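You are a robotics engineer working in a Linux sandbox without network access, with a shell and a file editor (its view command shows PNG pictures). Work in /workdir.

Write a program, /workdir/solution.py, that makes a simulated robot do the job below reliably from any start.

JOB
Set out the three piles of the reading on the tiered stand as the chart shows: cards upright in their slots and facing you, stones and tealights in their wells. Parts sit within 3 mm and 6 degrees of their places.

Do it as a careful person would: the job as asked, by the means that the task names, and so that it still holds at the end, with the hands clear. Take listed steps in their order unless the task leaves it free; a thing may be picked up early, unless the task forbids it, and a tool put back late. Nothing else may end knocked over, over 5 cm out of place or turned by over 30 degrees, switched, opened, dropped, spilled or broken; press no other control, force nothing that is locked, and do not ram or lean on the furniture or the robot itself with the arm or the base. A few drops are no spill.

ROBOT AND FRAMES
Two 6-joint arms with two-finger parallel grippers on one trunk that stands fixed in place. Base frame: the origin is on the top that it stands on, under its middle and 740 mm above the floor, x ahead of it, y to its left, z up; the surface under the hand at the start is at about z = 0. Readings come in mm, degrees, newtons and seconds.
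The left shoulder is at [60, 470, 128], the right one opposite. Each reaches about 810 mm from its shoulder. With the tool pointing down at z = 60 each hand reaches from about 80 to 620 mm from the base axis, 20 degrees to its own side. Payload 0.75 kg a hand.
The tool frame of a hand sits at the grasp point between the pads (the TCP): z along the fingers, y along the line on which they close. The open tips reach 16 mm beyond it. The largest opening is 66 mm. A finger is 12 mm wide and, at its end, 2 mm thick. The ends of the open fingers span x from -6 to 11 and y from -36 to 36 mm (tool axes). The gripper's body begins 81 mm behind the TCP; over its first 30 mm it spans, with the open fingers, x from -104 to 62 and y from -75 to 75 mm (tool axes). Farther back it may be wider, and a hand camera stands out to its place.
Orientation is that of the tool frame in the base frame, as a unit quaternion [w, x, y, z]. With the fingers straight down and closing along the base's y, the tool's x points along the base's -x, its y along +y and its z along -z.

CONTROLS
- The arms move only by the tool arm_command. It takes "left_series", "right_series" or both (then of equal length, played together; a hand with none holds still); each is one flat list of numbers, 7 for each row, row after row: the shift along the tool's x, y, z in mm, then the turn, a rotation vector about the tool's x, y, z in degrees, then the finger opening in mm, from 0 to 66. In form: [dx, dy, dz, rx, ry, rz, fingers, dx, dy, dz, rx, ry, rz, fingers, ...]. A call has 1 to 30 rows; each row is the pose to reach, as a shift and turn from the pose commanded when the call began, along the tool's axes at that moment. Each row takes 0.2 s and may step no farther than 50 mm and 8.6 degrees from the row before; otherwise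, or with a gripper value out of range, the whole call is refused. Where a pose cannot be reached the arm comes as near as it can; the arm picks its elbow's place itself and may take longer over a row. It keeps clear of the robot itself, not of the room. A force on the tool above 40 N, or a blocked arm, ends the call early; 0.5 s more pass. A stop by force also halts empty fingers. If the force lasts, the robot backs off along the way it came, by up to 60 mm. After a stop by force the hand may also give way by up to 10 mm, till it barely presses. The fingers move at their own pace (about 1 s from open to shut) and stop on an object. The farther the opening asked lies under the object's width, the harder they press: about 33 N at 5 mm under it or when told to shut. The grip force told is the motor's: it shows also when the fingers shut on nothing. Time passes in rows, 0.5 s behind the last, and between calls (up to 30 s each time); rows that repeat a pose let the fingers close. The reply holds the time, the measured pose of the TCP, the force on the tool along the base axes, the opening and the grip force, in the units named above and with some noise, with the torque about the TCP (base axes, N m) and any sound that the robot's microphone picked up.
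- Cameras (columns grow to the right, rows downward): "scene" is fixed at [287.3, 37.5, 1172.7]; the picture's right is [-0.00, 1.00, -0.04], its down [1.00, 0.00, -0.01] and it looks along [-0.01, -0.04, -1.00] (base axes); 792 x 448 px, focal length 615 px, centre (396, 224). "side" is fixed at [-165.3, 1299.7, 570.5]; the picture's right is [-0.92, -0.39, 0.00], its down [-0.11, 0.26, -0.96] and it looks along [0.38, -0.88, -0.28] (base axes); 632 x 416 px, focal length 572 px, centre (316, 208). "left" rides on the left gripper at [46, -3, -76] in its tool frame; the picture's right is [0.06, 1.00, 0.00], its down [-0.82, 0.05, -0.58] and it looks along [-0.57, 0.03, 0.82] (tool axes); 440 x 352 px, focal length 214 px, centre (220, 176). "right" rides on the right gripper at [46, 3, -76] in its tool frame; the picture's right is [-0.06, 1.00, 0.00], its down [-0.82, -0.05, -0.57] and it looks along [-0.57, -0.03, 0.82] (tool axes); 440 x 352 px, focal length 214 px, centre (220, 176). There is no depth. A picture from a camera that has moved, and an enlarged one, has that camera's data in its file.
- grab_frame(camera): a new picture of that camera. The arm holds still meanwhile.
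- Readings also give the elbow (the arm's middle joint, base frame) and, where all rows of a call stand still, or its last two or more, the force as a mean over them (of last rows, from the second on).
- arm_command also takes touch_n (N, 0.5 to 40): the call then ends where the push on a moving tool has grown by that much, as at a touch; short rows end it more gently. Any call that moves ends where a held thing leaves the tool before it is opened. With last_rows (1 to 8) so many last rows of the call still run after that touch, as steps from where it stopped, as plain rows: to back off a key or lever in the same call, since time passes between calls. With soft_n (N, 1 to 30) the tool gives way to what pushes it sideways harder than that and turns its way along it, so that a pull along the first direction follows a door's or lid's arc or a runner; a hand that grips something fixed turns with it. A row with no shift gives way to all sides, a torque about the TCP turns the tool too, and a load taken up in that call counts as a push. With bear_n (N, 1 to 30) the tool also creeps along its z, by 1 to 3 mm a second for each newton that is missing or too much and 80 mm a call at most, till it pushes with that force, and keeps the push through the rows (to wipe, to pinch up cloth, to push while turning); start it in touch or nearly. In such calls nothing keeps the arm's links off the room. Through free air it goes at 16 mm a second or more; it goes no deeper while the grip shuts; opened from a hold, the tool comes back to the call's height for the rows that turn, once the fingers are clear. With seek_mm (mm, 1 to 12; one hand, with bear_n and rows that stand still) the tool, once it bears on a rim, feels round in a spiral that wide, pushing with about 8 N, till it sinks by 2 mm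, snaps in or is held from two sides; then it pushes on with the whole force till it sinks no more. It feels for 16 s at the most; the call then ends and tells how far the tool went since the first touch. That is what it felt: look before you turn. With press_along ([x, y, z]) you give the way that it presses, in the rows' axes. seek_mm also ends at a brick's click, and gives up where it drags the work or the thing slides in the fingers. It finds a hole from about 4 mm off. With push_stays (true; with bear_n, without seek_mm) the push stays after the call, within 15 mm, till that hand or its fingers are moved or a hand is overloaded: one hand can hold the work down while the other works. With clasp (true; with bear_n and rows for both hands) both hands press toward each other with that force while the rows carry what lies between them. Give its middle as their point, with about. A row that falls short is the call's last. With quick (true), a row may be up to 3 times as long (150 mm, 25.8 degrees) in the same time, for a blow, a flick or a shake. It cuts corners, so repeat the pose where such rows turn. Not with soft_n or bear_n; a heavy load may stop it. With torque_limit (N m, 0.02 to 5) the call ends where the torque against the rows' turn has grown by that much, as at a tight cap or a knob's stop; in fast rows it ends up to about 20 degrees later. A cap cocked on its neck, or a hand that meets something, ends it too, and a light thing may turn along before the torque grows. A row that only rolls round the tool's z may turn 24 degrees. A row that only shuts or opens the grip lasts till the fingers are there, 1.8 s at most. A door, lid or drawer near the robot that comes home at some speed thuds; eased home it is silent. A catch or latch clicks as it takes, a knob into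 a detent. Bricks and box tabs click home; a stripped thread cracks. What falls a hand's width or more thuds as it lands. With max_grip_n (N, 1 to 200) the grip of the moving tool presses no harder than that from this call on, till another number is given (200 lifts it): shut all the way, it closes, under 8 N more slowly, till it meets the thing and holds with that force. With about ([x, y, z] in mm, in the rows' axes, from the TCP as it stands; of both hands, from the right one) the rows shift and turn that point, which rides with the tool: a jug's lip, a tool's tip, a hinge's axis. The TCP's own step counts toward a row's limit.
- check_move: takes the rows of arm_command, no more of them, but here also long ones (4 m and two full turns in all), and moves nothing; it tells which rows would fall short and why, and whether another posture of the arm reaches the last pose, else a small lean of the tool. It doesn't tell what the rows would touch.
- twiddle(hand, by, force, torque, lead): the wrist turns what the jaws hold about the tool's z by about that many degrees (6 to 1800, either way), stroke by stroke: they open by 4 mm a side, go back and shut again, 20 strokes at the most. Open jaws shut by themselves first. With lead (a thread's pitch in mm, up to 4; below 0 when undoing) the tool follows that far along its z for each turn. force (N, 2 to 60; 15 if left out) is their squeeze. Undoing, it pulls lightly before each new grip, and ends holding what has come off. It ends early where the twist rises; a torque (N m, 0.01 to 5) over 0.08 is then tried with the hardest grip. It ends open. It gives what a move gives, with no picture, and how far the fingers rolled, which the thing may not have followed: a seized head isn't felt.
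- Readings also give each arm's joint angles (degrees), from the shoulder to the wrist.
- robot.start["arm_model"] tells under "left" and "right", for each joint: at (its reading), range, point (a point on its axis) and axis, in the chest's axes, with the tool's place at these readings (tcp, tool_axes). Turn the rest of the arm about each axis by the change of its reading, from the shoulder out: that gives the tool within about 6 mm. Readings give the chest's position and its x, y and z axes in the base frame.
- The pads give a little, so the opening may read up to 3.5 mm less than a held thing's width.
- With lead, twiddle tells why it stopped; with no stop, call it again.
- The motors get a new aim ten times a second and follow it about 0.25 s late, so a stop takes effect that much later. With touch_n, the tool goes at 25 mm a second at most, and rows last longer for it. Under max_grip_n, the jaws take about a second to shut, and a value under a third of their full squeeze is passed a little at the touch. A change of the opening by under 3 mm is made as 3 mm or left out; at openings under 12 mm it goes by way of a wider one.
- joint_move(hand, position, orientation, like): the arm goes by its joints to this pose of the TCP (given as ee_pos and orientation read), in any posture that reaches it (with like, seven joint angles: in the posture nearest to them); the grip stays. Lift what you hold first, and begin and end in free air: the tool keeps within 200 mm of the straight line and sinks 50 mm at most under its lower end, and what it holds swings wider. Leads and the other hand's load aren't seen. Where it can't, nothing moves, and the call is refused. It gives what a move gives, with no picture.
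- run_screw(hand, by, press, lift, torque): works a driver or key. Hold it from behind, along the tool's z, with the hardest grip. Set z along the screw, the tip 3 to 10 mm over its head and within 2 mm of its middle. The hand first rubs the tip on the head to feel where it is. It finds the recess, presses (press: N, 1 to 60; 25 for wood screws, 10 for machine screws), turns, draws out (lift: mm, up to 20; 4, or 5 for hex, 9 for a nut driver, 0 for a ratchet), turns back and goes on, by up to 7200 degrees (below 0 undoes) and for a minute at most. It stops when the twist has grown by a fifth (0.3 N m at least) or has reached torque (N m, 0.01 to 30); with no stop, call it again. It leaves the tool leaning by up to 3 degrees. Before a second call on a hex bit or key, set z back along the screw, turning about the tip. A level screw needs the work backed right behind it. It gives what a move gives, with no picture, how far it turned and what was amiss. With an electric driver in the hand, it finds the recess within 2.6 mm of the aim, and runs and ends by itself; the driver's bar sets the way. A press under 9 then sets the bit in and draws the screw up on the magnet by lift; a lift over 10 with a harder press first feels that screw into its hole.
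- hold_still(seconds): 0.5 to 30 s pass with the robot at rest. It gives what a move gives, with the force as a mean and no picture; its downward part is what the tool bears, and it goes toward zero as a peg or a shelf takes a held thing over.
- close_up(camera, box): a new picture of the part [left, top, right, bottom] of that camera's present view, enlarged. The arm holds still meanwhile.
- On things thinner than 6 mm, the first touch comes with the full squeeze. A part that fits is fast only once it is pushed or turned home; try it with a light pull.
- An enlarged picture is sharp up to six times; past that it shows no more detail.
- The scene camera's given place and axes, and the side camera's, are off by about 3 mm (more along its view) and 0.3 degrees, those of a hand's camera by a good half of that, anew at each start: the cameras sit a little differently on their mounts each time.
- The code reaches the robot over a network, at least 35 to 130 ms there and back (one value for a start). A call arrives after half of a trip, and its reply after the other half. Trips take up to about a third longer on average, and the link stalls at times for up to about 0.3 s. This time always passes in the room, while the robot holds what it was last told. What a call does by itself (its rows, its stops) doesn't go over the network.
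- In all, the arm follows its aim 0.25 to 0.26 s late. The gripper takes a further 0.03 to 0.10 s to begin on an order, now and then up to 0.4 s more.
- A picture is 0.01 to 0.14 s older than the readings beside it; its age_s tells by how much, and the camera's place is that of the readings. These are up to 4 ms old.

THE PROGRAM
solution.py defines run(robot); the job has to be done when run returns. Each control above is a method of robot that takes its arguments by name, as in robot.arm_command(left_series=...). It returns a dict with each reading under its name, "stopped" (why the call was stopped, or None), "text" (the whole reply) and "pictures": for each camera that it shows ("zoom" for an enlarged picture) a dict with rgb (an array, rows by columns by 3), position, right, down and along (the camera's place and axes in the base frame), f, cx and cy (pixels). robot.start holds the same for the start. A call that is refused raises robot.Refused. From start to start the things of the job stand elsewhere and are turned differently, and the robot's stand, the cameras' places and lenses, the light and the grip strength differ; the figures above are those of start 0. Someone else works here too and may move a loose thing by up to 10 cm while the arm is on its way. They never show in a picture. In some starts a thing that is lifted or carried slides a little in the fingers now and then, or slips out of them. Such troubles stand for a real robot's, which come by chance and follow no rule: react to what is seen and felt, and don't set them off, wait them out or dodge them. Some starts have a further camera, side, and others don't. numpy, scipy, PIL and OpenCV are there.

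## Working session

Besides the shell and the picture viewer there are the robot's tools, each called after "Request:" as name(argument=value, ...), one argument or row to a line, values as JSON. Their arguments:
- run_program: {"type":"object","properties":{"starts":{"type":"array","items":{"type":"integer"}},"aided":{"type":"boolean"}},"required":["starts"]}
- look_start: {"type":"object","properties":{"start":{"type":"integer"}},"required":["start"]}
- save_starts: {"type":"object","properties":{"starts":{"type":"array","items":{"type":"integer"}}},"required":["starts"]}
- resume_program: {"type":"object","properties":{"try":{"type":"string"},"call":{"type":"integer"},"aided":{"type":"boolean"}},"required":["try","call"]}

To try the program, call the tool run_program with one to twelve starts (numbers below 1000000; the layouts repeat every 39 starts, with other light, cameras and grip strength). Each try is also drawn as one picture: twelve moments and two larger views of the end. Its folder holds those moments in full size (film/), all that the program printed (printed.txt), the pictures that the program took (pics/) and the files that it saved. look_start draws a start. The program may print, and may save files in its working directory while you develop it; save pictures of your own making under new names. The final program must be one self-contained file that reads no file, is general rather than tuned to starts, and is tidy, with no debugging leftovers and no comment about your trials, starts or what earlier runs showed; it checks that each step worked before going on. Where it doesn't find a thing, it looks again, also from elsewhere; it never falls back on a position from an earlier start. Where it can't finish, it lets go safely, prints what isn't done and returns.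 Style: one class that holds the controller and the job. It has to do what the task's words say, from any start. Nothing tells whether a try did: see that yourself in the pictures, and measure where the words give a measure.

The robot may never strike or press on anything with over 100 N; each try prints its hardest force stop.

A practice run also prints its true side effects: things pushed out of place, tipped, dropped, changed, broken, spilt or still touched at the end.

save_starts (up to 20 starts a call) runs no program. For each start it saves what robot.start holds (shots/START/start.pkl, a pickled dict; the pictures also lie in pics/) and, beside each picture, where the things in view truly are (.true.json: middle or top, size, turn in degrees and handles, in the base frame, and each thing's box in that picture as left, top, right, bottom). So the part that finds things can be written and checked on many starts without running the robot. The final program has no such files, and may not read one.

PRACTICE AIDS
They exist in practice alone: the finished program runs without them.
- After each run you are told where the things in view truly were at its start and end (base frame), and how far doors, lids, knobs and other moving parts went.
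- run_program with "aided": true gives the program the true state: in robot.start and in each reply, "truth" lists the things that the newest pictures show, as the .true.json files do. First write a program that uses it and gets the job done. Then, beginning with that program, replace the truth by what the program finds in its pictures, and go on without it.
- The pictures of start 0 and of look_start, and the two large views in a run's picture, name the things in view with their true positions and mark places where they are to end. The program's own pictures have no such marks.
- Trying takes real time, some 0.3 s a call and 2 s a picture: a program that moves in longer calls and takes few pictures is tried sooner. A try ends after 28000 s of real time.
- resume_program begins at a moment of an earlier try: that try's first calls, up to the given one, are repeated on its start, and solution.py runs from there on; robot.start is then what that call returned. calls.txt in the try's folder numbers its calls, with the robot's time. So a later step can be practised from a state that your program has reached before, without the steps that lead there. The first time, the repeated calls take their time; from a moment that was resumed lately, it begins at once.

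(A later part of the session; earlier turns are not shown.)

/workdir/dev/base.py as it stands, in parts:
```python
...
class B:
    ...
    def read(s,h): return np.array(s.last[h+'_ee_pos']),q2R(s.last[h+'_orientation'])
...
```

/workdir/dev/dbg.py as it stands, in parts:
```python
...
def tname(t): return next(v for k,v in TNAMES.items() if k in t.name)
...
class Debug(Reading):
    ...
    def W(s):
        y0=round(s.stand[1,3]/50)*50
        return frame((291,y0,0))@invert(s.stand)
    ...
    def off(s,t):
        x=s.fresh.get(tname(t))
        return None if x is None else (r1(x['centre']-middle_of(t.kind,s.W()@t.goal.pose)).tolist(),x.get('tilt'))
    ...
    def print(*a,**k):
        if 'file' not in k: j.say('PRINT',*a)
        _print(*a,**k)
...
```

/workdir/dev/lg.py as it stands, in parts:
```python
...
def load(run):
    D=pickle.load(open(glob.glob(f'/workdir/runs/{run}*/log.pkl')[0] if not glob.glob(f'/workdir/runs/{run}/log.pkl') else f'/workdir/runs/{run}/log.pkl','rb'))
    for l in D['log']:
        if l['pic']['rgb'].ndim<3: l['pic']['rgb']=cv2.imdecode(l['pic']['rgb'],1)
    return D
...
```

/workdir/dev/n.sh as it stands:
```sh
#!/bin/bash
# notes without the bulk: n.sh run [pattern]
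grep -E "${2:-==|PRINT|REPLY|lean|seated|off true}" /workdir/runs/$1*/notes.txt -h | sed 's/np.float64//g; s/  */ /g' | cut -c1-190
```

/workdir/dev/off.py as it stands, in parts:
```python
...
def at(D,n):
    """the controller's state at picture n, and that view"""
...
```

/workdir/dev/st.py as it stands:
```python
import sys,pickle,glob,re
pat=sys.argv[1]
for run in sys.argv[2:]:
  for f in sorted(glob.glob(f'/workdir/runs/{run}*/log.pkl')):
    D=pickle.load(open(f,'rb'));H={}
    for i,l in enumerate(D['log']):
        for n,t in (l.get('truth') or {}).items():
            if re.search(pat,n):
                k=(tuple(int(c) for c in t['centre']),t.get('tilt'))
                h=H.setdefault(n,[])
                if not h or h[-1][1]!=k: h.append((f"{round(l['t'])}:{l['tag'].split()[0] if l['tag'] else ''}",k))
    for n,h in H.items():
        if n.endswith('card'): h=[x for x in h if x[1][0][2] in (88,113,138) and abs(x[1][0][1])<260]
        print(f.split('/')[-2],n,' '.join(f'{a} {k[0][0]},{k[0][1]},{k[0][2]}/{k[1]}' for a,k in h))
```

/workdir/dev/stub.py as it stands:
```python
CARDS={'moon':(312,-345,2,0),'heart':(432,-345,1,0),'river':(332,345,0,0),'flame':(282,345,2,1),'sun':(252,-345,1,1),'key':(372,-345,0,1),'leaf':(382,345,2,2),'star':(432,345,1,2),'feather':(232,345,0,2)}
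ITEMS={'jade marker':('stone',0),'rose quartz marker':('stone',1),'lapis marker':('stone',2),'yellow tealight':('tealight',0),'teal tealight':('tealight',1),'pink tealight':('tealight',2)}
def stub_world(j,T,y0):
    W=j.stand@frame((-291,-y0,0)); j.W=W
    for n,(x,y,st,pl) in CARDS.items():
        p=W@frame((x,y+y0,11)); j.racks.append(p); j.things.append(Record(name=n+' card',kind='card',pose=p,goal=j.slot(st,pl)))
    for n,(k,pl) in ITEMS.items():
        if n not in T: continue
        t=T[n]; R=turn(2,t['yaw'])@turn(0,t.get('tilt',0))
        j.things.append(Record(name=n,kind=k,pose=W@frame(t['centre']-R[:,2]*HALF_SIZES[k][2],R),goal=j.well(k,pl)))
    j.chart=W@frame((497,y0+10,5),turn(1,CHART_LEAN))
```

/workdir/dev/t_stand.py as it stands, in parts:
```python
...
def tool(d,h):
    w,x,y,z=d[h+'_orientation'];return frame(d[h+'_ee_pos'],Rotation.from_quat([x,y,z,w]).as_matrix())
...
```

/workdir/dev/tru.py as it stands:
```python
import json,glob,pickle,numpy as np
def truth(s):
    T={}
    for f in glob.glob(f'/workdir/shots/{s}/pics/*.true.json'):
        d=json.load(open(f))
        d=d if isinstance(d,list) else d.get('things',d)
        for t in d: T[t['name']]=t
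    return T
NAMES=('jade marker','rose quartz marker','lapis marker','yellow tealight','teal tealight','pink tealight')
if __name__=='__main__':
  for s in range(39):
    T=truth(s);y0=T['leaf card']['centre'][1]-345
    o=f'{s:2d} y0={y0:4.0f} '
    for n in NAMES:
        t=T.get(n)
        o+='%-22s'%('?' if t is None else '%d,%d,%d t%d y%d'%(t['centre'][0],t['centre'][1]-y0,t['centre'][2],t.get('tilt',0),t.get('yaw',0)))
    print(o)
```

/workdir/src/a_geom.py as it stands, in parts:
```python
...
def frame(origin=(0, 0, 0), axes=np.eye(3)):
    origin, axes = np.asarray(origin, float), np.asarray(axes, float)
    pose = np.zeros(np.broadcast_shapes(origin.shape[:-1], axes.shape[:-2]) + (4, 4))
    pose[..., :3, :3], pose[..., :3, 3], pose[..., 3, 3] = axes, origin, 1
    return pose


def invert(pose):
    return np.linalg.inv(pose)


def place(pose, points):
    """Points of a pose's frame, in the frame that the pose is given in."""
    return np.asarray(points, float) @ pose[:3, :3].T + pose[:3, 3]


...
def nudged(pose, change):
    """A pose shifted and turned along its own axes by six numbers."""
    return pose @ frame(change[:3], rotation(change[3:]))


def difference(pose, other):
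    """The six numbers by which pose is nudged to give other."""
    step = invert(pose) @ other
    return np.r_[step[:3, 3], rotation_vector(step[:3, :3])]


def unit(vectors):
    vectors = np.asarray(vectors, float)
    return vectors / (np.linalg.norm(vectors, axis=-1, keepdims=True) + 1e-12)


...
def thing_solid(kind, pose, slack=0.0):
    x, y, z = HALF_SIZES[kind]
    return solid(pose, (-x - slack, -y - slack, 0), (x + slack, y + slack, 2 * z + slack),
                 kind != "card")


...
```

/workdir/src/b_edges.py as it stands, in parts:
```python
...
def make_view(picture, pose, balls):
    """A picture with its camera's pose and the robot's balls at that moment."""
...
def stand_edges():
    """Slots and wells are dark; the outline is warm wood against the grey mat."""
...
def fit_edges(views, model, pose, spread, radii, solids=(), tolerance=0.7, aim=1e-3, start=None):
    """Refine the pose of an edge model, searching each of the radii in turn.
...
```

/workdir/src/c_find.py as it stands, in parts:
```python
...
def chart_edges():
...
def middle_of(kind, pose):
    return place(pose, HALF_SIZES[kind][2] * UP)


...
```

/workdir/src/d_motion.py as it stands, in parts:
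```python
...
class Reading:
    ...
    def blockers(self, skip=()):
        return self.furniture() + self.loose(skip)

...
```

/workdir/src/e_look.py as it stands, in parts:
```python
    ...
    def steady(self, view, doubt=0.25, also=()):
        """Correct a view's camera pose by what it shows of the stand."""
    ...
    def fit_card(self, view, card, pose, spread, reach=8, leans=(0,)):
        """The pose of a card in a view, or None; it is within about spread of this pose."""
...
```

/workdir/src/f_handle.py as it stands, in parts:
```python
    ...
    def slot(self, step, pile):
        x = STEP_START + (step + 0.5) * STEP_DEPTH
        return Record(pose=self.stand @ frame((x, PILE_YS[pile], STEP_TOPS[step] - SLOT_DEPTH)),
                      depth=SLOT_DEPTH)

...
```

View /workdir/view/m.png

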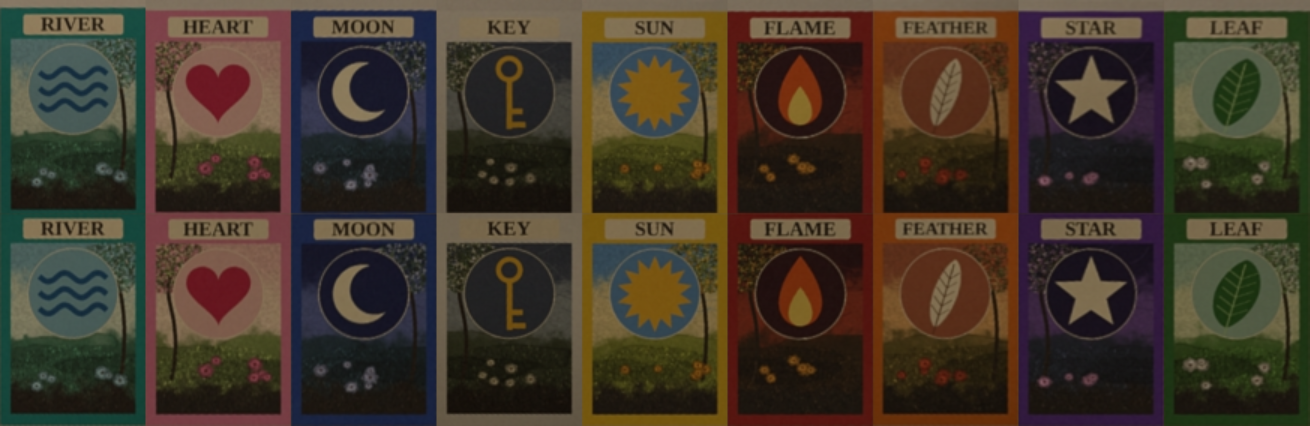

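```bash
cd /workdir && cat > dev/t21.py <<'E'
exec(open('/workdir/dev/off.py').read())
for run in sys.argv[1:]:
  for d in sorted(glob.glob(f'/workdir/runs/{run}*/log.pkl')):
    D=load(d.split('/')[-2]); L=D['log']
    idx=[i for i,l in enumerate(L) if l['camera']!='scene' and l['pic']['f']>400 and not l['things']][:6]
    views=[]
    for i in idx:
        l=L[i]; v=make_view(l['pic'],l['pose'],l['balls'].astype(float)); views.append(v)
    chart=L[idx[0]]['chart']; out=[]
    for dz in (-4,-2,0,2,4):
        t=time.time()
        f=fit_edges(views,chart_edges(),chart,(2,2,2,.3,.2,.2),(8,5,4,3),tolerance=1.2,start=nudged(chart,[0,0,dz,0,0,0]))
        p=(invert(chart)@f.pose); c=place(f.pose,(0,0,157)); e=views[0].pose[:3,3]
        # where the ray through the middle meets the first chart plane
        a,b=place(invert(chart),e),place(invert(chart),c); x=a+(b-a)*a[0]/(a[0]-b[0])
        out.append(f'{f.share:.2f}({x[1]:.1f},{x[2]-157:.1f})')
    print(d.split('/')[-2],round(views[0].f),*out,round(time.time()-t,2))
E
python3 dev/t21.py 021 020
```

```text
021_start1 1017 0.54(0.1,-3.1) 0.83(0.1,-0.4) 0.84(0.1,-0.4) 0.57(0.2,1.2) 0.65(0.1,3.1) 0.04
021_start2 1045 0.79(0.7,-3.5) 0.79(0.7,-3.4) 0.66(0.7,-0.0) 0.52(0.6,1.3) 0.51(0.7,4.3) 0.04
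021_start22 1045 0.59(0.1,-3.9) 0.84(0.2,-1.1) 0.84(0.2,-1.1) 0.67(0.2,2.5) 0.67(0.2,2.5) 0.03
021_start3 768 0.55(0.3,-3.3) 0.82(0.3,-0.5) 0.81(0.3,-0.5) 0.54(0.3,0.9) 0.67(0.3,3.0) 0.04
021_start5 768 0.55(0.1,-3.3) 0.82(0.1,-0.5) 0.82(0.1,-0.5) 0.66(0.1,3.0) 0.67(0.1,3.0) 0.04
021_start6 941 0.58(-0.0,-3.3) 0.86(-0.1,-0.5) 0.87(-0.1,-0.5) 0.73(-0.1,3.1) 0.72(-0.1,3.1) 0.03
021_start8 896 0.60(0.0,-3.4) 0.88(0.0,-0.6) 0.88(0.0,-0.6) 0.72(0.0,3.0) 0.73(0.0,3.0) 0.03
021_start9 960 0.60(0.0,-3.2) 0.89(0.0,-0.4) 0.89(0.0,-0.4) 0.73(0.0,3.1) 0.73(0.0,3.1) 0.03
020_start1 1045 0.55(0.0,-3.9) 0.85(0.1,-1.1) 0.85(0.1,-1.1) 0.65(0.1,2.4) 0.65(0.1,2.4) 0.04
020_start10 965 0.59(0.2,-3.2) 0.89(0.2,-0.4) 0.88(0.2,-0.4) 0.73(0.2,3.1) 0.73(0.2,3.1) 0.03Traceback (most recent call last):
  File "/workdir/dev/t21.py", line 9, in <module>
    chart=L[idx[0]]['chart']; out=[]
            ~~~^^^
IndexError: list index out of range
```

```bash
cd /workdir && python3 dev/st.py 'moon|leaf|sun card|key|flame' 021_start8 021_start9 021_start5 021_start22| cut -c1-400; dev/n.sh 021_start9 . | sed -n '/== plan leaf/,/== plan heart/p' | cut -c1-600; grep seated runs/021_start9/notes.txt | head -2
```

```text
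021_start8 moon card 220:moon 371,118,138/1 360:heart 377,118,138/4 393:feather 377,118,138/5
021_start8 flame card 476:flame 372,2,138/0 508:sun 371,2,138/0
021_start8 leaf card 170:leaf 371,-117,138/1 360:heart 370,-117,138/1 444:flame 370,-117,138/2 476:flame 369,-117,138/2 535:sun 369,-117,138/3 565:sun 368,-117,138/3 639:key 368,-117,138/4 684:key 367,-117,138/4 734:river 366,-117,138/5
021_start8 sun card 535:sun 334,-1,138/2 565:sun 329,-1,113/1
021_start8 key card 639:key 286,-1,113/2 684:key 288,-1,88/0 713:river 287,-1,88/0
021_start9 moon card 200:moon 370,117,138/1 247:leaf 370,117,138/2 260:leaf 369,117,138/2 333:leaf 369,117,138/3 386:heart 375,117,138/2 491:feather 375,117,138/3 522:flame 376,117,138/3 598:sun 376,117,138/4 644:key 377,117,138/4 664:key 377,117,138/5
021_start9 flame card 546:flame 371,1,138/0
021_start9 leaf card 333:leaf 368,-117,138/4 366:heart 367,-117,138/4 386:heart 367,-117,138/5 439:star 373,-117,138/0 664:key 372,-117,138/0
021_start9 sun card 598:sun 329,1,113/0
021_start9 key card 664:key 287,-1,88/0
021_start5 moon card 399:moon 371,17,138/0 1001:key 376,15,138/5
021_start5 flame card 327:flame 371,-98,138/1 331:flame 370,-98,138/1 332:flame 370,-98,138/2 399:moon 369,-98,138/2 468:heart 369,-98,138/3 491:heart 368,-98,138/3 528:heart 367,-98,138/4 574:heart 367,-98,138/5 587:heart 366,-98,138/5 1001:key 364,-100,138/5
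021_start5 leaf card 153:leaf 286,19,88/2 202:star 285,19,88/2 311:flame 285,19,88/3 366:moon 284,19,88/3 399:moon 284,19,88/4 455:heart 283,19,88/4 480:heart 282,19,88/5 690:river 282,19,88/6 704:river 283,19,88/4 713:river 283,19,88/5 726:river 282,19,88/5 759:river 282,19,88/6 771:river 282,19,88/5 927:sun 283,19,88/4 973:key 285,19,88/2 994:key 287,19,88/1 996:key 287,19,88/0 1001:key 285,18,8
021_start5 sun card 927:sun 330,-101,113/0 957:key 329,-101,113/0 1001:key 333,-102,113/5
021_start5 key card 959:key 290,-101,113/2 1001:key 286,-100,88/0
021_start22 moon card 377:moon 369,18,138/2 442:heart 369,18,138/3 459:heart 368,18,138/3 473:heart 368,18,138/4 484:heart 367,18,138/4 496:heart 367,18,138/5 504:heart 366,18,138/5 714:heart 367,18,138/5 1143:sun 366,15,138/5
021_start22 flame card 327:flame 370,-101,138/1 409:heart 370,-101,138/2 428:heart 369,-101,138/2 442:heart 369,-101,138/3 459:heart 368,-101,138/3 473:heart 368,-101,138/4 484:heart 367,-101,138/4 496:heart 367,-101,138/5 529:heart 366,-101,138/5 665:heart 377,-101,138/5 691:heart 378,-101,138/5 1143:sun 375,-104,138/5
021_start22 leaf card 141:leaf 290,20,113/2 158:leaf 287,19,88/1 529:heart 287,19,88/0 544:heart 287,19,88/1 606:heart 287,19,88/0 617:heart 287,19,88/1 655:heart 287,19,88/0 822:river 294,19,88/5 823:river 295,19,88/6 883:river 295,19,88/6 937:top 293,19,88/4 962:sun 292,19,88/2 978:sun 290,19,88/1 993:sun 290,19,88/0 1008:sun 289,19,88/0 1143:sun 288,18,88/0
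021_start22 sun card 993:sun 333,-100,138/2 1024:sun 332,-100,138/2 1036:sun 332,-103,138/2 1098:sun 332,-102,138/2 1114:sun 334,-102,138/2 1143:sun 328,-102,113/0
021_start22 key card 1192:key 285,-102,88/0
[121 t=202 p39] == plan leaf card left 3.2 goal z [-0.0, -0.77, -0.64] at [386.6 353.5 82.1] off [ 13.8 462.8 -55.9]
[124 t=210 p40] steady left 0 0.0 [ 0. -0. 0. -0. -0. -0.]
[124 t=210 p40] fit card leaf card left 219 0.81 err [ 1.7 -0.8 0.8] tilt 0.1/0
[124 t=210 p40] fit card leaf card left 219 0.81 err [ 1.9 -0.7 0.5] tilt 0.1/0
[127 t=221 p40] shut 0.0 26.1 idle 19.1
[132 t=232 p41] steady right 73 0.87 [ 0.5 -1.3 -3.4 -0.5 -0.3 -0.8]
[132 t=232 p41] fit card leaf card right 324 0.84 err [-1.6 -3.5 0.5] tilt 0.6/2
[132 t=232 p41] gauged foot-goal [ 0.7 -2.7 43.5 -0.2 0.5] sq 26.4
[134 t=234 p42] steady right 27 0.87 [-0.8 0.1 0.2 -0.1 -0.2 -0.3]
[134 t=234 p42] fit card leaf card right 328 0.86 err [-0. -2.2 0.5] tilt 2.4/3
[134 t=234 p42] gauged foot-goal [ 2.1 2.7 21.6 0.7 2.3] sq 25.9
[136 t=235 p43] steady right 78 0.72 [-2. -0.2 -4.6 -0.5 -0.1 -0.5]
[136 t=235 p43] fit card leaf card right 327 0.85 err [-1.6 -5.2 1. ] tilt 1.9/3
[136 t=235 p43] gauged foot-goal [-1.8 -1.6 25.1 0.5 1.8] sq 26.2
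[149 t=247 p44] steady right 86 0.88 [-1.7 -0.2 -3. -0.4 -0.3 -0.6]
[149 t=247 p44] fit card leaf card right 319 0.84 err [-0.2 -5.4 0.1] tilt 2.1/3
[149 t=247 p44] gauged foot-goal [ 1.4 2.3 23.1 0.6 2. ] sq 26.2
[161 t=260 p45] steady right 83 0.87 [ 0.3 -1.3 -1.7 -0.3 -0.5 -0.6]
[161 t=260 p45] fit card leaf card right 324 0.85 err [-0.6 -2.8 -0.3] tilt 3.2/4
[161 t=260 p45] gauged foot-goal [ 2.3 8.5 23.9 2.7 1.7] sq 25.5
[163 t=261 p46] steady right 92 0.87 [ 0.1 -1.3 -2.1 -0.4 -0.4 -0.7]
[163 t=261 p46] fit card leaf card right 325 0.85 err [-0.9 -3.2 -0.4] tilt 1.8/3
[163 t=261 p46] gauged foot-goal [ 3. 1.4 23.6 0.5 1.7] sq 26.2
[172 t=270 p47] steady right 46 0.82 [-0.6 -0.3 -1.7 -0.2 -0.2 -0.3]
[172 t=270 p47] fit card leaf card right 320 0.85 err [-0.5 -2.3 1.1] tilt 3.5/4
[172 t=270 p47] gauged foot-goal [-2.3 8. 22.2 2.6 2.3] sq 26.0
[174 t=272 p48] steady right 47 0.81 [-0.6 -0.3 -1.7 -0.2 -0.2 -0.4]
[174 t=272 p48] fit card leaf card right 322 0.85 err [-1.3 -2.7 1. ] tilt 2.0/3
[174 t=272 p48] gauged foot-goal [-1.8 1.9 24. 0.5 2. ] sq 26.8
[188 t=286 p49] steady right 93 0.85 [ 0.8 -2.4 0.4 -0.3 -0.3 -0.5]
[188 t=286 p49] fit card leaf card right 322 0.85 err [-0.1 0. -0.8] tilt 1.7/2
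[188 t=286 p49] gauged foot-goal [ 1.8 6.3 22.2 0.2 1.7] sq 26.1
[190 t=287 p50] steady right 60 0.88 [-0.8 -0.3 -1.3 -0.2 -0.2 -0.3]
[190 t=287 p50] fit card leaf card right 321 0.84 err [-0.3 -1.9 -0.2] tilt 2.1/3
[190 t=287 p50] gauged foot-goal [-0.9 1.5 24.9 0.3 2.1] sq 24.9
[201 t=298 p51] steady right 95 0.88 [ 0.5 -2.8 0.3 -0.3 -0.2 -0.6]
[201 t=298 p51] fit card leaf card right 321 0.85 err [-0.1 -0.6 -0.6] tilt 2.2/3
[201 t=298 p51] gauged foot-goal [ 1.1 5.5 23.5 1.7 1.4] sq 25.8
[203 t=299 p52] steady right 92 0.85 [ 0.3 -2.6 0.7 -0.3 -0.2 -0.5]
[203 t=299 p52] fit card leaf card right 331 0.87 err [-0.4 -0.4 -0.7] tilt 1.9/3
[203 t=299 p52] gauged foot-goal [-0.7 0.3 27.3 0.5 1.8] sq 26.1
[217 t=313 p53] steady right 75 0.82 [-1.3 0.1 -1.6 -0.1 -0.2 -0.4]
[217 t=313 p53] fit card leaf card right 321 0.84 err [-0.6 -3.4 -0.2] tilt 2.8/3
[217 t=313 p53] gauged foot-goal [ 3.1 3.4 23.9 2.2 1.8] sq 25.7
[219 t=314 p54] steady right 70 0.88 [-0.9 -0.2 -0.9 -0.1 -0.2 -0.4]
[219 t=314 p54] fit card leaf card right 329 0.87 err [-0.6 -2.2 -0. ] tilt 1.8/2
[219 t=314 p54] gauged foot-goal [ 4.3 2.4 24. 0.4 1.7] sq 25.6
[231 t=328 p54] seated 16.6/3.5 16.6/6.9 16.7/10.3 19.7/0.6 15.7/0.1 15.7/3.4 15.5/6.6 15.5/9.9 15.7/-1.1 15.8/2.5 15.5/5.5 15.3/8.6 16.9/0.2 16.0/2.7 15.9/6.2 15.5/9.0 18.8/1.1 16.1/1.8 15.
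[237 t=333 p55] steady right 46 0.92 [ 0.3 -0.1 -0.5 0.1 0.1 -0.1]
[237 t=333 p55] fit card leaf card right 291 0.82 err [-2. 0.7 2.1] tilt 4.2/4
[237 t=333 p55] fit card leaf card right 285 0.81 err [-0.7 2.3 0.7] tilt 3.8/4
[237 t=333 p55] toss 12.0 tip -3.9 w 18.4 lean -3.8 true ([-4.0, 1.0, 0.0], 4)
[239 t=335 p56] steady right 42 0.91 [ 0.4 -0. -0.5 0.1 0.1 -0.1]
[239 t=335 p56] fit card leaf card right 317 0.83 err [-2.1 0.6 2.2] tilt 4.2/4
[239 t=335 p56] fit card leaf card right 310 0.82 err [-0.8 2.1 0.8] tilt 3.8/4
[239 t=335 p56] off true ([-4.0, 1.0, 0.0], 4)
[239 t=335 p56] == plan heart card right 2.4 goal z [0.01, 0.64, -0.77] at [ 433.6 -336.7 82.1] off [ 102.1 -463.5 -30.9]
[112 t=194 p37]   seated 14.9/0.1 14.8/3.4 15.1/7.0 14.9/10.2 16.4/-0.6 14.7/1.1 13.9/3.8 9.5/2.7 5.8/3.3 3.4/5.1 1.1/6.5 0.2/9.0 [0.4 1.  0.3 0.5 2.2] pad 5.2
[231 t=328 p54]   seated 16.6/3.5 16.6/6.9 16.7/10.3 19.7/0.6 15.7/0.1 15.7/3.4 15.5/6.6 15.5/9.9 15.7/-1.1 15.8/2.5 15.5/5.5 15.3/8.6 16.9/0.2 16.0/2.7 15.9/6.2 15.5/9.0 18.8/1.1 16.1/1.8 15.7/4.8 15.8/8.2 16.3/0.2 15.0/2.2 15.1/5.8 14.7/8.6 16.8/-1.5 15.3/0.6 14.8/3.4 13.8/5.9 8.7/4.3 6.3/6.1 0.7/5.0 0.5/8.1 [ 0.3 -1.7  0.5 -0.5  2. ] pad 4.8
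```

```bash
cd /workdir && cat > dev/t22.py <<'E'
exec(open('/workdir/dev/off.py').read())
R=[]
for run in sys.argv[1:]:
  for d in sorted(glob.glob(f'/workdir/runs/{run}*/log.pkl')):
    if d.split('/')[-2] in('021_start2',): continue
    D=load(d.split('/')[-2]); L=D['log']
    y0=round(D['stand'][1,3]/50)*50; W=frame((291,y0,0))@invert(D['stand'])
    last=None;cnt=0
    for i,l in enumerate(L):
        held=[k for k,a in enumerate(l['arms']) if a['held'] and 'card' in a['held']]
        if not held or l['camera']=='scene' or l['camera']==('left','right')[held[0]]: continue
        j,v=at(D,i); arm=j.arms[held[0]]; c=arm.held
        t=(v.truth or {}).get(tname(c)); st=(v.truth or {}).get('tiered stand')
        if not t: continue
        pose=arm.tool@invert(arm.grip)
        key=(c.name,tuple(np.round(v.pose[:3,3]/20)))
        cnt=cnt+1 if key==last else 0; last=key
        if cnt not in (1,2): continue
        load_=[thing_solid('card',pose,2.0)]; p0=v.pose.copy(); row=[]
        for doubt in (0,0.15,0.3,0.6):
            v.pose=p0.copy()
            if doubt: f=j.steady(v,doubt,load_)
            p=j.fit_card(v,c,pose,(4,8,6,4,.8,.8),16)
            row.append([np.nan]*3 if p is None else middle_of('card',W@p)-t['centre'])
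        R.append((d.split('/')[-2],i,v.camera,np.array(row),f.count,unit(middle_of('card',pose)-p0[:3,3]),np.array(t['centre'])-(0,y0,0)))
pickle.dump(R,open('/workdir/dev/t22.pkl','wb'))
for cam in('left','right'):
    E=np.array([r[3] for r in R if r[2]==cam]); print(cam,len(E))
    for k in range(4): print('  mean',np.nanmean(E[:,k],0),'std',np.nanstd(E[:,k],0),'max',np.nanmax(np.abs(E[:,k]),0))
E
python3 dev/t22.py 021 020
```

```text
Traceback (most recent call last):
  File "/workdir/dev/t22.py", line 7, in <module>
    y0=round(D['stand'][1,3]/50)*50; W=frame((291,y0,0))@invert(D['stand'])
             ~~~~~~~~~~^^^^^
TypeError: 'NoneType' object is not subscriptable
```

```bash
cd /workdir && ls -d runs/020*; for d in runs/020*; do tail -n 2 $d/printed.txt | cut -c1-200; done; sed -i "s/    D=load(d.split('\/')\[-2\]); L=D\['log'\]/&\n    if D['stand'] is None: continue/" dev/t22.py; python3 dev/t22.py 021 020
```

```text
runs/020_start1
runs/020_start10
runs/020_start2
runs/020_start3
runs/020_start5
runs/020_start6
runs/020_start8
runs/020_start9
calls 714 pics 110 t 1052 real 1012 cpu 30
calls 847 pics 131 t 1172 real 1116 cpu 32

calls 4 pics 0 t 2 real 1 cpu 0
calls 706 pics 115 t 1049 real 1022 cpu 31
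there is no way to set the low card of pile 1 down as it is held
calls 971 pics 124 t 1169 real 1425 cpu 28
calls 778 pics 123 t 1149 real 1064 cpu 32
calls 757 pics 114 t 1116 real 1084 cpu 30
calls 737 pics 114 t 1119 real 1027 cpu 30
left 134
  mean [ 0.73  0.8  -0.14] std [0.83 1.04 0.89] max [2.89 5.5  3.15]
  mean [ 0.85  0.67 -0.25] std [0.77 1.05 0.91] max [3.84 4.57 2.89]
  mean [ 0.9   0.4  -0.41] std [0.86 1.38 1.13] max [3.74 5.64 3.11]
  mean [ 0.83  0.59 -0.42] std [0.96 1.54 1.24] max [3.6  4.61 3.04]
right 142
  mean [-0.16 -1.02  0.13] std [0.79 0.92 0.92] max [2.5  4.64 3.99]
  mean [ 0.15 -1.13 -0.04] std [0.89 1.02 0.79] max [3.65 4.79 2.68]
  mean [ 0.35 -0.88 -0.38] std [0.98 1.24 1.02] max [3.71 5.44 3.32]
  mean [ 0.36 -0.99 -0.42] std [1.16 1.48 1.2 ] max [3.64 5.2  3.44]
```

```bash
cd /workdir && python3 - <<'E'
import pickle,numpy as np
np.set_printoptions(suppress=True,precision=1,linewidth=200)
R=pickle.load(open('dev/t22.pkl','rb'))
for run in sorted({r[0] for r in R}):
  for cam in('left','right'):
    E=np.array([r[3] for r in R if r[2]==cam and r[0]==run])
    if len(E): print(run,cam,len(E),np.nanmean(E[:,0],0),np.nanstd(E[:,0],0),'|',np.nanmean(E[:,1],0),np.nanstd(E[:,1],0))
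for r in R:
    if np.nanmax(np.abs(r[3][0]))>2.9 or np.isnan(r[3][0]).any(): print(r[0],r[1],r[2],r[3][0],r[3][1],r[4],r[5],r[6])
E
```

```text
020_start1 left 12 [0.6 0.8 0.2] [0.7 0.3 0.8] | [0.8 1.1 0.2] [0.6 0.6 1.1]
020_start1 right 11 [-0.1 -0.9  0.3] [0.5 0.6 0.4] | [ 0.1 -0.8  0. ] [0.6 0.6 0.7]
020_start10 left 8 [ 1.   0.4 -0.3] [0.5 0.5 0.7] | [ 1.4  0.7 -0.3] [0.3 0.6 0.5]
020_start10 right 17 [ 0.1 -0.8  0.1] [0.9 1.1 0.9] | [ 0.6 -0.9 -0.4] [1.1 1.5 1.1]
020_start3 left 8 [ 0.3  0.6 -0.4] [0.8 0.7 1.1] | [ 0.4  0.5 -0.6] [0.8 0.8 0.7]
020_start3 right 12 [ 0.1 -1.5 -0.4] [0.7 0.3 0.6] | [ 0.3 -1.4 -0.2] [0.6 0.6 0.5]
020_start5 left 12 [ 1.9  2.5 -0.1] [0.6 0.8 0.6] | [ 1.3  1.8 -0.2] [0.4 0.9 0.4]
020_start5 right 11 [-0.9 -1.7  0.6] [0.3 0.3 0.9] | [-0.9 -1.2  0.1] [0.6 0.5 0.5]
020_start6 left 11 [0.9 0.4 0.3] [0.7 0.5 0.7] | [ 0.8  0.5 -0.1] [0.6 0.4 0.9]
020_start6 right 15 [ 0.7 -0.3  0.1] [0.6 0.7 0.5] | [ 0.7 -0.8 -0.4] [0.5 1.  0.6]
020_start8 left 12 [0.3 0.6 0.1] [0.6 0.4 0.8] | [ 0.6  0.7 -0.2] [0.8 0.7 1. ]
020_start8 right 7 [-0.2 -0.9 -0.1] [0.7 0.7 0.7] | [ 0.4 -1.2 -0. ] [0.6 0.9 0.3]
020_start9 left 10 [ 0.7  0.2 -0.4] [0.8 0.5 1. ] | [ 0.8  0.2 -0.5] [0.9 1.  1.3]
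020_start9 right 10 [-0.2 -0.8  0.5] [0.6 0.9 1. ] | [ 0.  -0.9  0.2] [0.5 1.2 1.2]
021_start1 left 9 [ 0.2  0.9 -0.4] [0.5 0.4 0.7] | [ 0.7  0.9 -0.3] [0.5 0.7 0.7]
021_start1 right 14 [-0.3 -1.2  0.1] [0.6 0.6 0.4] | [ 0.2 -1.2  0. ] [0.6 0.7 0.6]
021_start22 left 14 [0.9 0.8 0.3] [0.6 0.7 0.6] | [0.9 0.5 0.2] [0.9 0.8 0.7]
021_start22 right 6 [-0.4 -1.3  0.3] [0.6 1.  0.2] | [-0.4 -1.3  0.6] [0.6 1.1 0.4]
021_start3 left 6 [ 1.4 -1.  -1.5] [0.7 1.1 1.6] | [ 1.8 -1.2 -1.4] [1.1 1.4 1.4]
021_start3 right 6 [-0.6 -1.4 -0.7] [0.8 0.3 0.5] | [ 0.2 -1.  -0.4] [0.6 0.7 0.3]
021_start5 left 10 [ 1.2  1.8 -0.5] [0.7 1.9 0.6] | [ 0.8  1.  -0.1] [0.8 1.6 0.6]
021_start5 right 10 [-1.  -2.3  0.3] [1.  1.5 1. ] | [-0.6 -2.4  0.3] [2.  1.5 1.2]
021_start6 left 9 [ 0.4  0.7 -0.3] [0.8 0.7 0.5] | [ 0.6  0.6 -0.4] [0.7 0.7 0.6]
021_start6 right 10 [-0.3 -0.1  0.8] [0.7 0.5 0.8] | [-0.  -0.8  0. ] [0.5 1.  0.6]
021_start8 left 8 [ 0.1  0.9 -0.4] [0.5 0.7 0.6] | [ 0.5  0.3 -0.5] [0.4 0.8 0.4]
021_start8 right 7 [ 0.1 -1.4 -1. ] [0.5 0.4 1.8] | [ 0.7 -1.5 -0.3] [0.7 0.5 0.8]
021_start9 left 5 [0.3 0.6 0.2] [0.5 0.4 0.8] | [ 0.8  1.1 -0.7] [0.5 1.3 0.5]
021_start9 right 6 [-0.6 -0.8  0.6] [0.5 0.6 0.9] | [-0.4 -1.   0.4] [0.5 0.6 0.9]
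021_start3 67 left [nan nan nan] [nan nan nan] 128 [ 0.5 -0.7 -0.5] [289.   1. 114.]
021_start3 83 left [ 2.2 -2.4 -3.2] [ 2.9 -2.9 -2.9] 116 [ 0.5 -0.7 -0.5] [289.   2. 117.]
021_start5 37 right [nan nan nan] [nan nan nan] 74 [ 0.5  0.7 -0.5] [331. 116. 138.]
021_start5 67 left [ 0.2  4.9 -0.3] [-0.9  3.5  1. ] 67 [ 0.5 -0.7 -0.5] [334. 113. 137.]
021_start5 68 left [ 0.5  5.5 -0.8] [-0.2  4.6 -0. ] 39 [ 0.6 -0.7 -0.5] [335. 111. 137.]
021_start5 109 right [-1.9 -3.7  0.8] [-2.8 -3.5  1.2] 27 [ 0.5  0.7 -0.5] [297. 123. 111.]
021_start5 110 right [nan nan nan] [nan nan nan] 28 [ 0.5  0.7 -0.5] [292. 122. 111.]
021_start5 113 right [-2.5 -4.6  2.1] [-3.7 -4.8  2. ] 29 [ 0.5  0.7 -0.5] [298. 124. 110.]
021_start5 114 right [nan nan nan] [nan nan nan] 28 [ 0.5  0.7 -0.5] [290. 124. 111.]
021_start8 56 right [-0.5 -1.1 -4. ] [ 1.9 -1.4 -1.7] 123 [ 0.5  0.7 -0.5] [ 288. -117.  113.]
020_start10 47 right [nan nan nan] [nan nan nan] 94 [ 0.5  0.7 -0.5] [ 327. -117.  135.]
020_start10 55 right [nan nan nan] [nan nan nan] 42 [ 0.6  0.6 -0.5] [373.   0. 164.]
020_start10 79 right [nan nan nan] [nan nan nan] 68 [ 0.5  0.4 -0.8] [372. 118. 164.]
020_start10 105 right [nan nan nan] [nan nan nan] 27 [ 0.5  0.6 -0.7] [370.  -1. 162.]
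020_start10 106 right [nan nan nan] [nan nan nan] 29 [ 0.5  0.6 -0.7] [373.   1. 162.]
020_start5 36 right [nan nan nan] [nan nan nan] 110 [ 0.5  0.4 -0.8] [328. 116. 140.]
020_start5 37 right [nan nan nan] [nan nan nan] 114 [ 0.5  0.5 -0.8] [329. 118. 138.]
020_start5 50 right [nan nan nan] [nan nan nan] 23 [ 0.5  0.7 -0.5] [368.  -1. 164.]
020_start5 51 right [nan nan nan] [nan nan nan] 68 [ 0.5  0.7 -0.5] [369.  -1. 163.]
020_start5 62 left [1.6 3.8 0.1] [0.5 3.4 0.1] 91 [ 0.5 -0.7 -0.5] [330. 114. 137.]
020_start5 63 left [2.9 3.5 0.1] [1.4 1.4 0.2] 94 [ 0.5 -0.7 -0.5] [328. 113. 136.]
020_start5 115 left [nan nan nan] [nan nan nan] 89 [ 0.5 -0.7 -0.5] [288.   0. 116.]
020_start5 116 left [nan nan nan] [nan nan nan] 31 [ 0.5 -0.7 -0.5] [287.   0. 115.]<stdin>:9: RuntimeWarning: All-NaN slice encountered
```

```bash
cd /workdir && cat > dev/t23.py <<'E'
exec(open('/workdir/dev/off.py').read())
R=[]
for run in sys.argv[1:]:
  for d in sorted(glob.glob(f'/workdir/runs/{run}*/log.pkl')):
    n=d.split('/')[-2]
    if n in('021_start2',): continue
    D=load(n); L=D['log']
    idx=[int(l.split('p')[1].split(']')[0]) for l in open(f'/workdir/runs/{n}/notes.txt') if 'off true' in l]
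    for i in idx:
        j,v=at(D,i)
        if v.camera=='scene': continue
        c=next(t for t in j.things if tname(t)==v.tag); t=v.truth.get(v.tag)
        if not t: continue
        seat=min((j.slot(a,b).pose for a in range(3) for b in range(3)),key=lambda s:np.linalg.norm((s-c.pose)[:2,3]))
        p0=v.pose.copy(); row=[]
        for doubt in (0,0.15,0.5):
            v.pose=p0.copy()
            if doubt: j.steady(v,doubt)
            out=[]
            for slack in (0.5,3):
                p=j.fit_card(v,c,seat,(slack,1.5,.5,.1,4,.7),6,[0])
                out.append(np.nan if p is None else difference(seat,p)[4])
            p=j.fit_card(v,c,seat,(0.5,4,3,.1,4,.7),6,[0]); out.append(np.nan if p is None else difference(seat,p)[4])
            row.append(out)
        R.append((n,i,v.camera,np.array(row),t['tilt']))
for cam in('left','right'):
    E=np.array([r[3] for r in R if r[2]==cam and r[4]==0]); print(cam,len(E))
    for k in range(3): print('  mean',np.nanmean(E[:,k],0),'std',np.nanstd(E[:,k],0),'max',np.nanmax(np.abs(E[:,k]-np.nanmean(E[:,k],0)),0))
for r in R:
    if r[4]: print(r[0],r[1],r[2],r[3][:,0],r[4])
E
python3 dev/t23.py 021
```

```text
left 27
  mean [0.25 0.29 0.3 ] std [0.21 0.21 0.2 ] max [0.57 0.53 0.47]
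  mean [0.24 0.26 0.27] std [0.23 0.24 0.22] max [0.56 0.54 0.51]
  mean [0.21 0.22 0.26] std [0.3  0.32 0.28] max [0.97 1.02 0.82]
right 34
  mean [0.11 0.16 0.14] std [0.21 0.2  0.2 ] max [0.45 0.41 0.43]
  mean [0.08 0.1  0.1 ] std [0.22 0.23 0.21] max [0.52 0.54 0.52]
  mean [0.01 0.02 0.05] std [0.28 0.3  0.26] max [0.64 0.65 0.73]
021_start1 70 left [-0.5  -0.53 -0.94] 1
021_start22 31 right [-0.41 -0.38 -0.21] 1
021_start22 49 right [-0.97 -1.09 -1.05] 1
021_start22 54 left [-1.76 -1.76 -1.76] 2
021_start5 34 right [-1.59 -1.8  -1.36] 2
021_start5 42 right [nan nan nan] 2
021_start5 47 right [-0.73 -0.87 -0.68] 1
021_start5 57 right [nan nan nan] 2
021_start6 38 left [-0.9  -1.07 -1.22] 1
021_start6 68 left [-2.19 -2.23 -2.23] 2
021_start8 34 right [-0.83 -0.88 -0.99] 1
021_start8 39 left [-0.51 -0.47 -0.45] 1
021_start8 73 left [-0.66 -0.65 -1.14] 1
021_start9 39 left [-1.21 -1.23 -1.27] 1
021_start9 56 right [-3.79 -3.84 -3.81] 4
```

```bash
cd /workdir && cat > dev/t24.py <<'E'
exec(open('/workdir/dev/off.py').read())
for run in sys.argv[1:]:
  for d in sorted(glob.glob(f'/workdir/runs/{run}*/log.pkl')):
    n=d.split('/')[-2]
    D=load(n); L=D['log']
    if D['stand'] is None: continue
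    out=[]
    for i,l in enumerate(L):
        if l['camera']!='scene' or i==0: continue
        j,v=at(D,i)
        f=fit_edges([v],stand_edges(),j.stand,(6,6,.01,.01,.01,2),v.zoom*np.array([4,3,2,2]),j.blockers(),0.7*v.zoom**.5)
        t=v.truth.get('tiered stand',{}); dd=difference(j.stand,f.pose)
        out.append(f"z{v.zoom:.1f} {f.count} {f.share:.2f} ({dd[0]:.1f},{dd[1]:.1f},{dd[5]:.2f}) T{t.get('centre',[0,0])[:2]}{t.get('yaw')}")
    print(n,*out,sep='\n   ')
E
python3 dev/t24.py 021 | cut -c1-100
```

```text
021_start1
   z1.0 457 0.86 (0.0,0.0,-0.00) T[0, 0]None
   z1.0 289 0.75 (-1.2,-0.5,-0.14) T[0, 0]None
   z3.9 251 0.66 (-0.6,0.0,-0.01) T[0, 0]None
   z1.0 273 0.72 (-1.3,-0.3,-0.04) T[0, 0]None
   z3.9 255 0.67 (-0.7,0.0,-0.01) T[0, 0]None
021_start2
   z1.0 481 0.91 (0.0,-0.1,0.01) T[0, 0]None
021_start22
   z1.0 448 0.84 (0.0,-0.1,-0.00) T[0, 0]None
   z1.0 371 0.73 (-0.2,-0.0,0.06) T[0, 0]None
   z3.7 313 0.64 (-0.2,-0.1,0.03) T[0, 0]None
   z1.0 286 0.64 (0.5,-0.2,-0.05) T[0, 0]None
   z3.7 237 0.55 (0.5,-0.2,-0.10) T[0, 0]None
   z1.0 287 0.63 (-3.3,-0.9,-0.81) T[0, 0]None
   z3.7 252 0.57 (-3.0,-0.7,-0.87) T[0, 0]None
021_start3
   z1.0 469 0.88 (-0.0,0.0,0.01) T[0, 0]None
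   z1.0 384 0.83 (-2.0,-0.1,0.09) T[0, 0]None
   z3.0 338 0.80 (-1.8,0.1,0.09) T[0, 0]None
021_start5
   z1.0 472 0.90 (-0.1,0.0,0.02) T[0, 0]None
   z1.0 299 0.62 (-3.0,-0.9,-0.25) T[0, 0]None
   z3.1 300 0.64 (-3.2,-1.0,-0.36) T[0, 0]None
021_start6
   z1.0 523 0.92 (-0.1,-0.1,-0.02) T[0, 0]None
   z1.0 291 0.58 (-0.4,0.3,0.28) T[0, 0]None
   z2.9 383 0.77 (-0.8,0.0,-0.01) T[0, 0]None
   z1.0 273 0.57 (-0.5,0.4,0.35) T[0, 0]None
   z2.9 367 0.75 (-1.0,0.0,0.00) T[0, 0]None
021_start8
   z1.0 448 0.84 (-0.0,-0.3,-0.03) T[0, 0]None
   z1.0 257 0.71 (-0.9,-0.5,-0.17) T[0, 0]None
   z2.9 265 0.69 (-0.3,0.2,-0.01) T[0, 0]None
021_start9
   z1.0 465 0.87 (0.0,-0.1,-0.02) T[0, 0]None
   z1.0 260 0.67 (-0.8,-0.1,0.01) T[0, 0]None
   z4.0 233 0.61 (-0.6,-0.3,-0.12) T[0, 0]None
```

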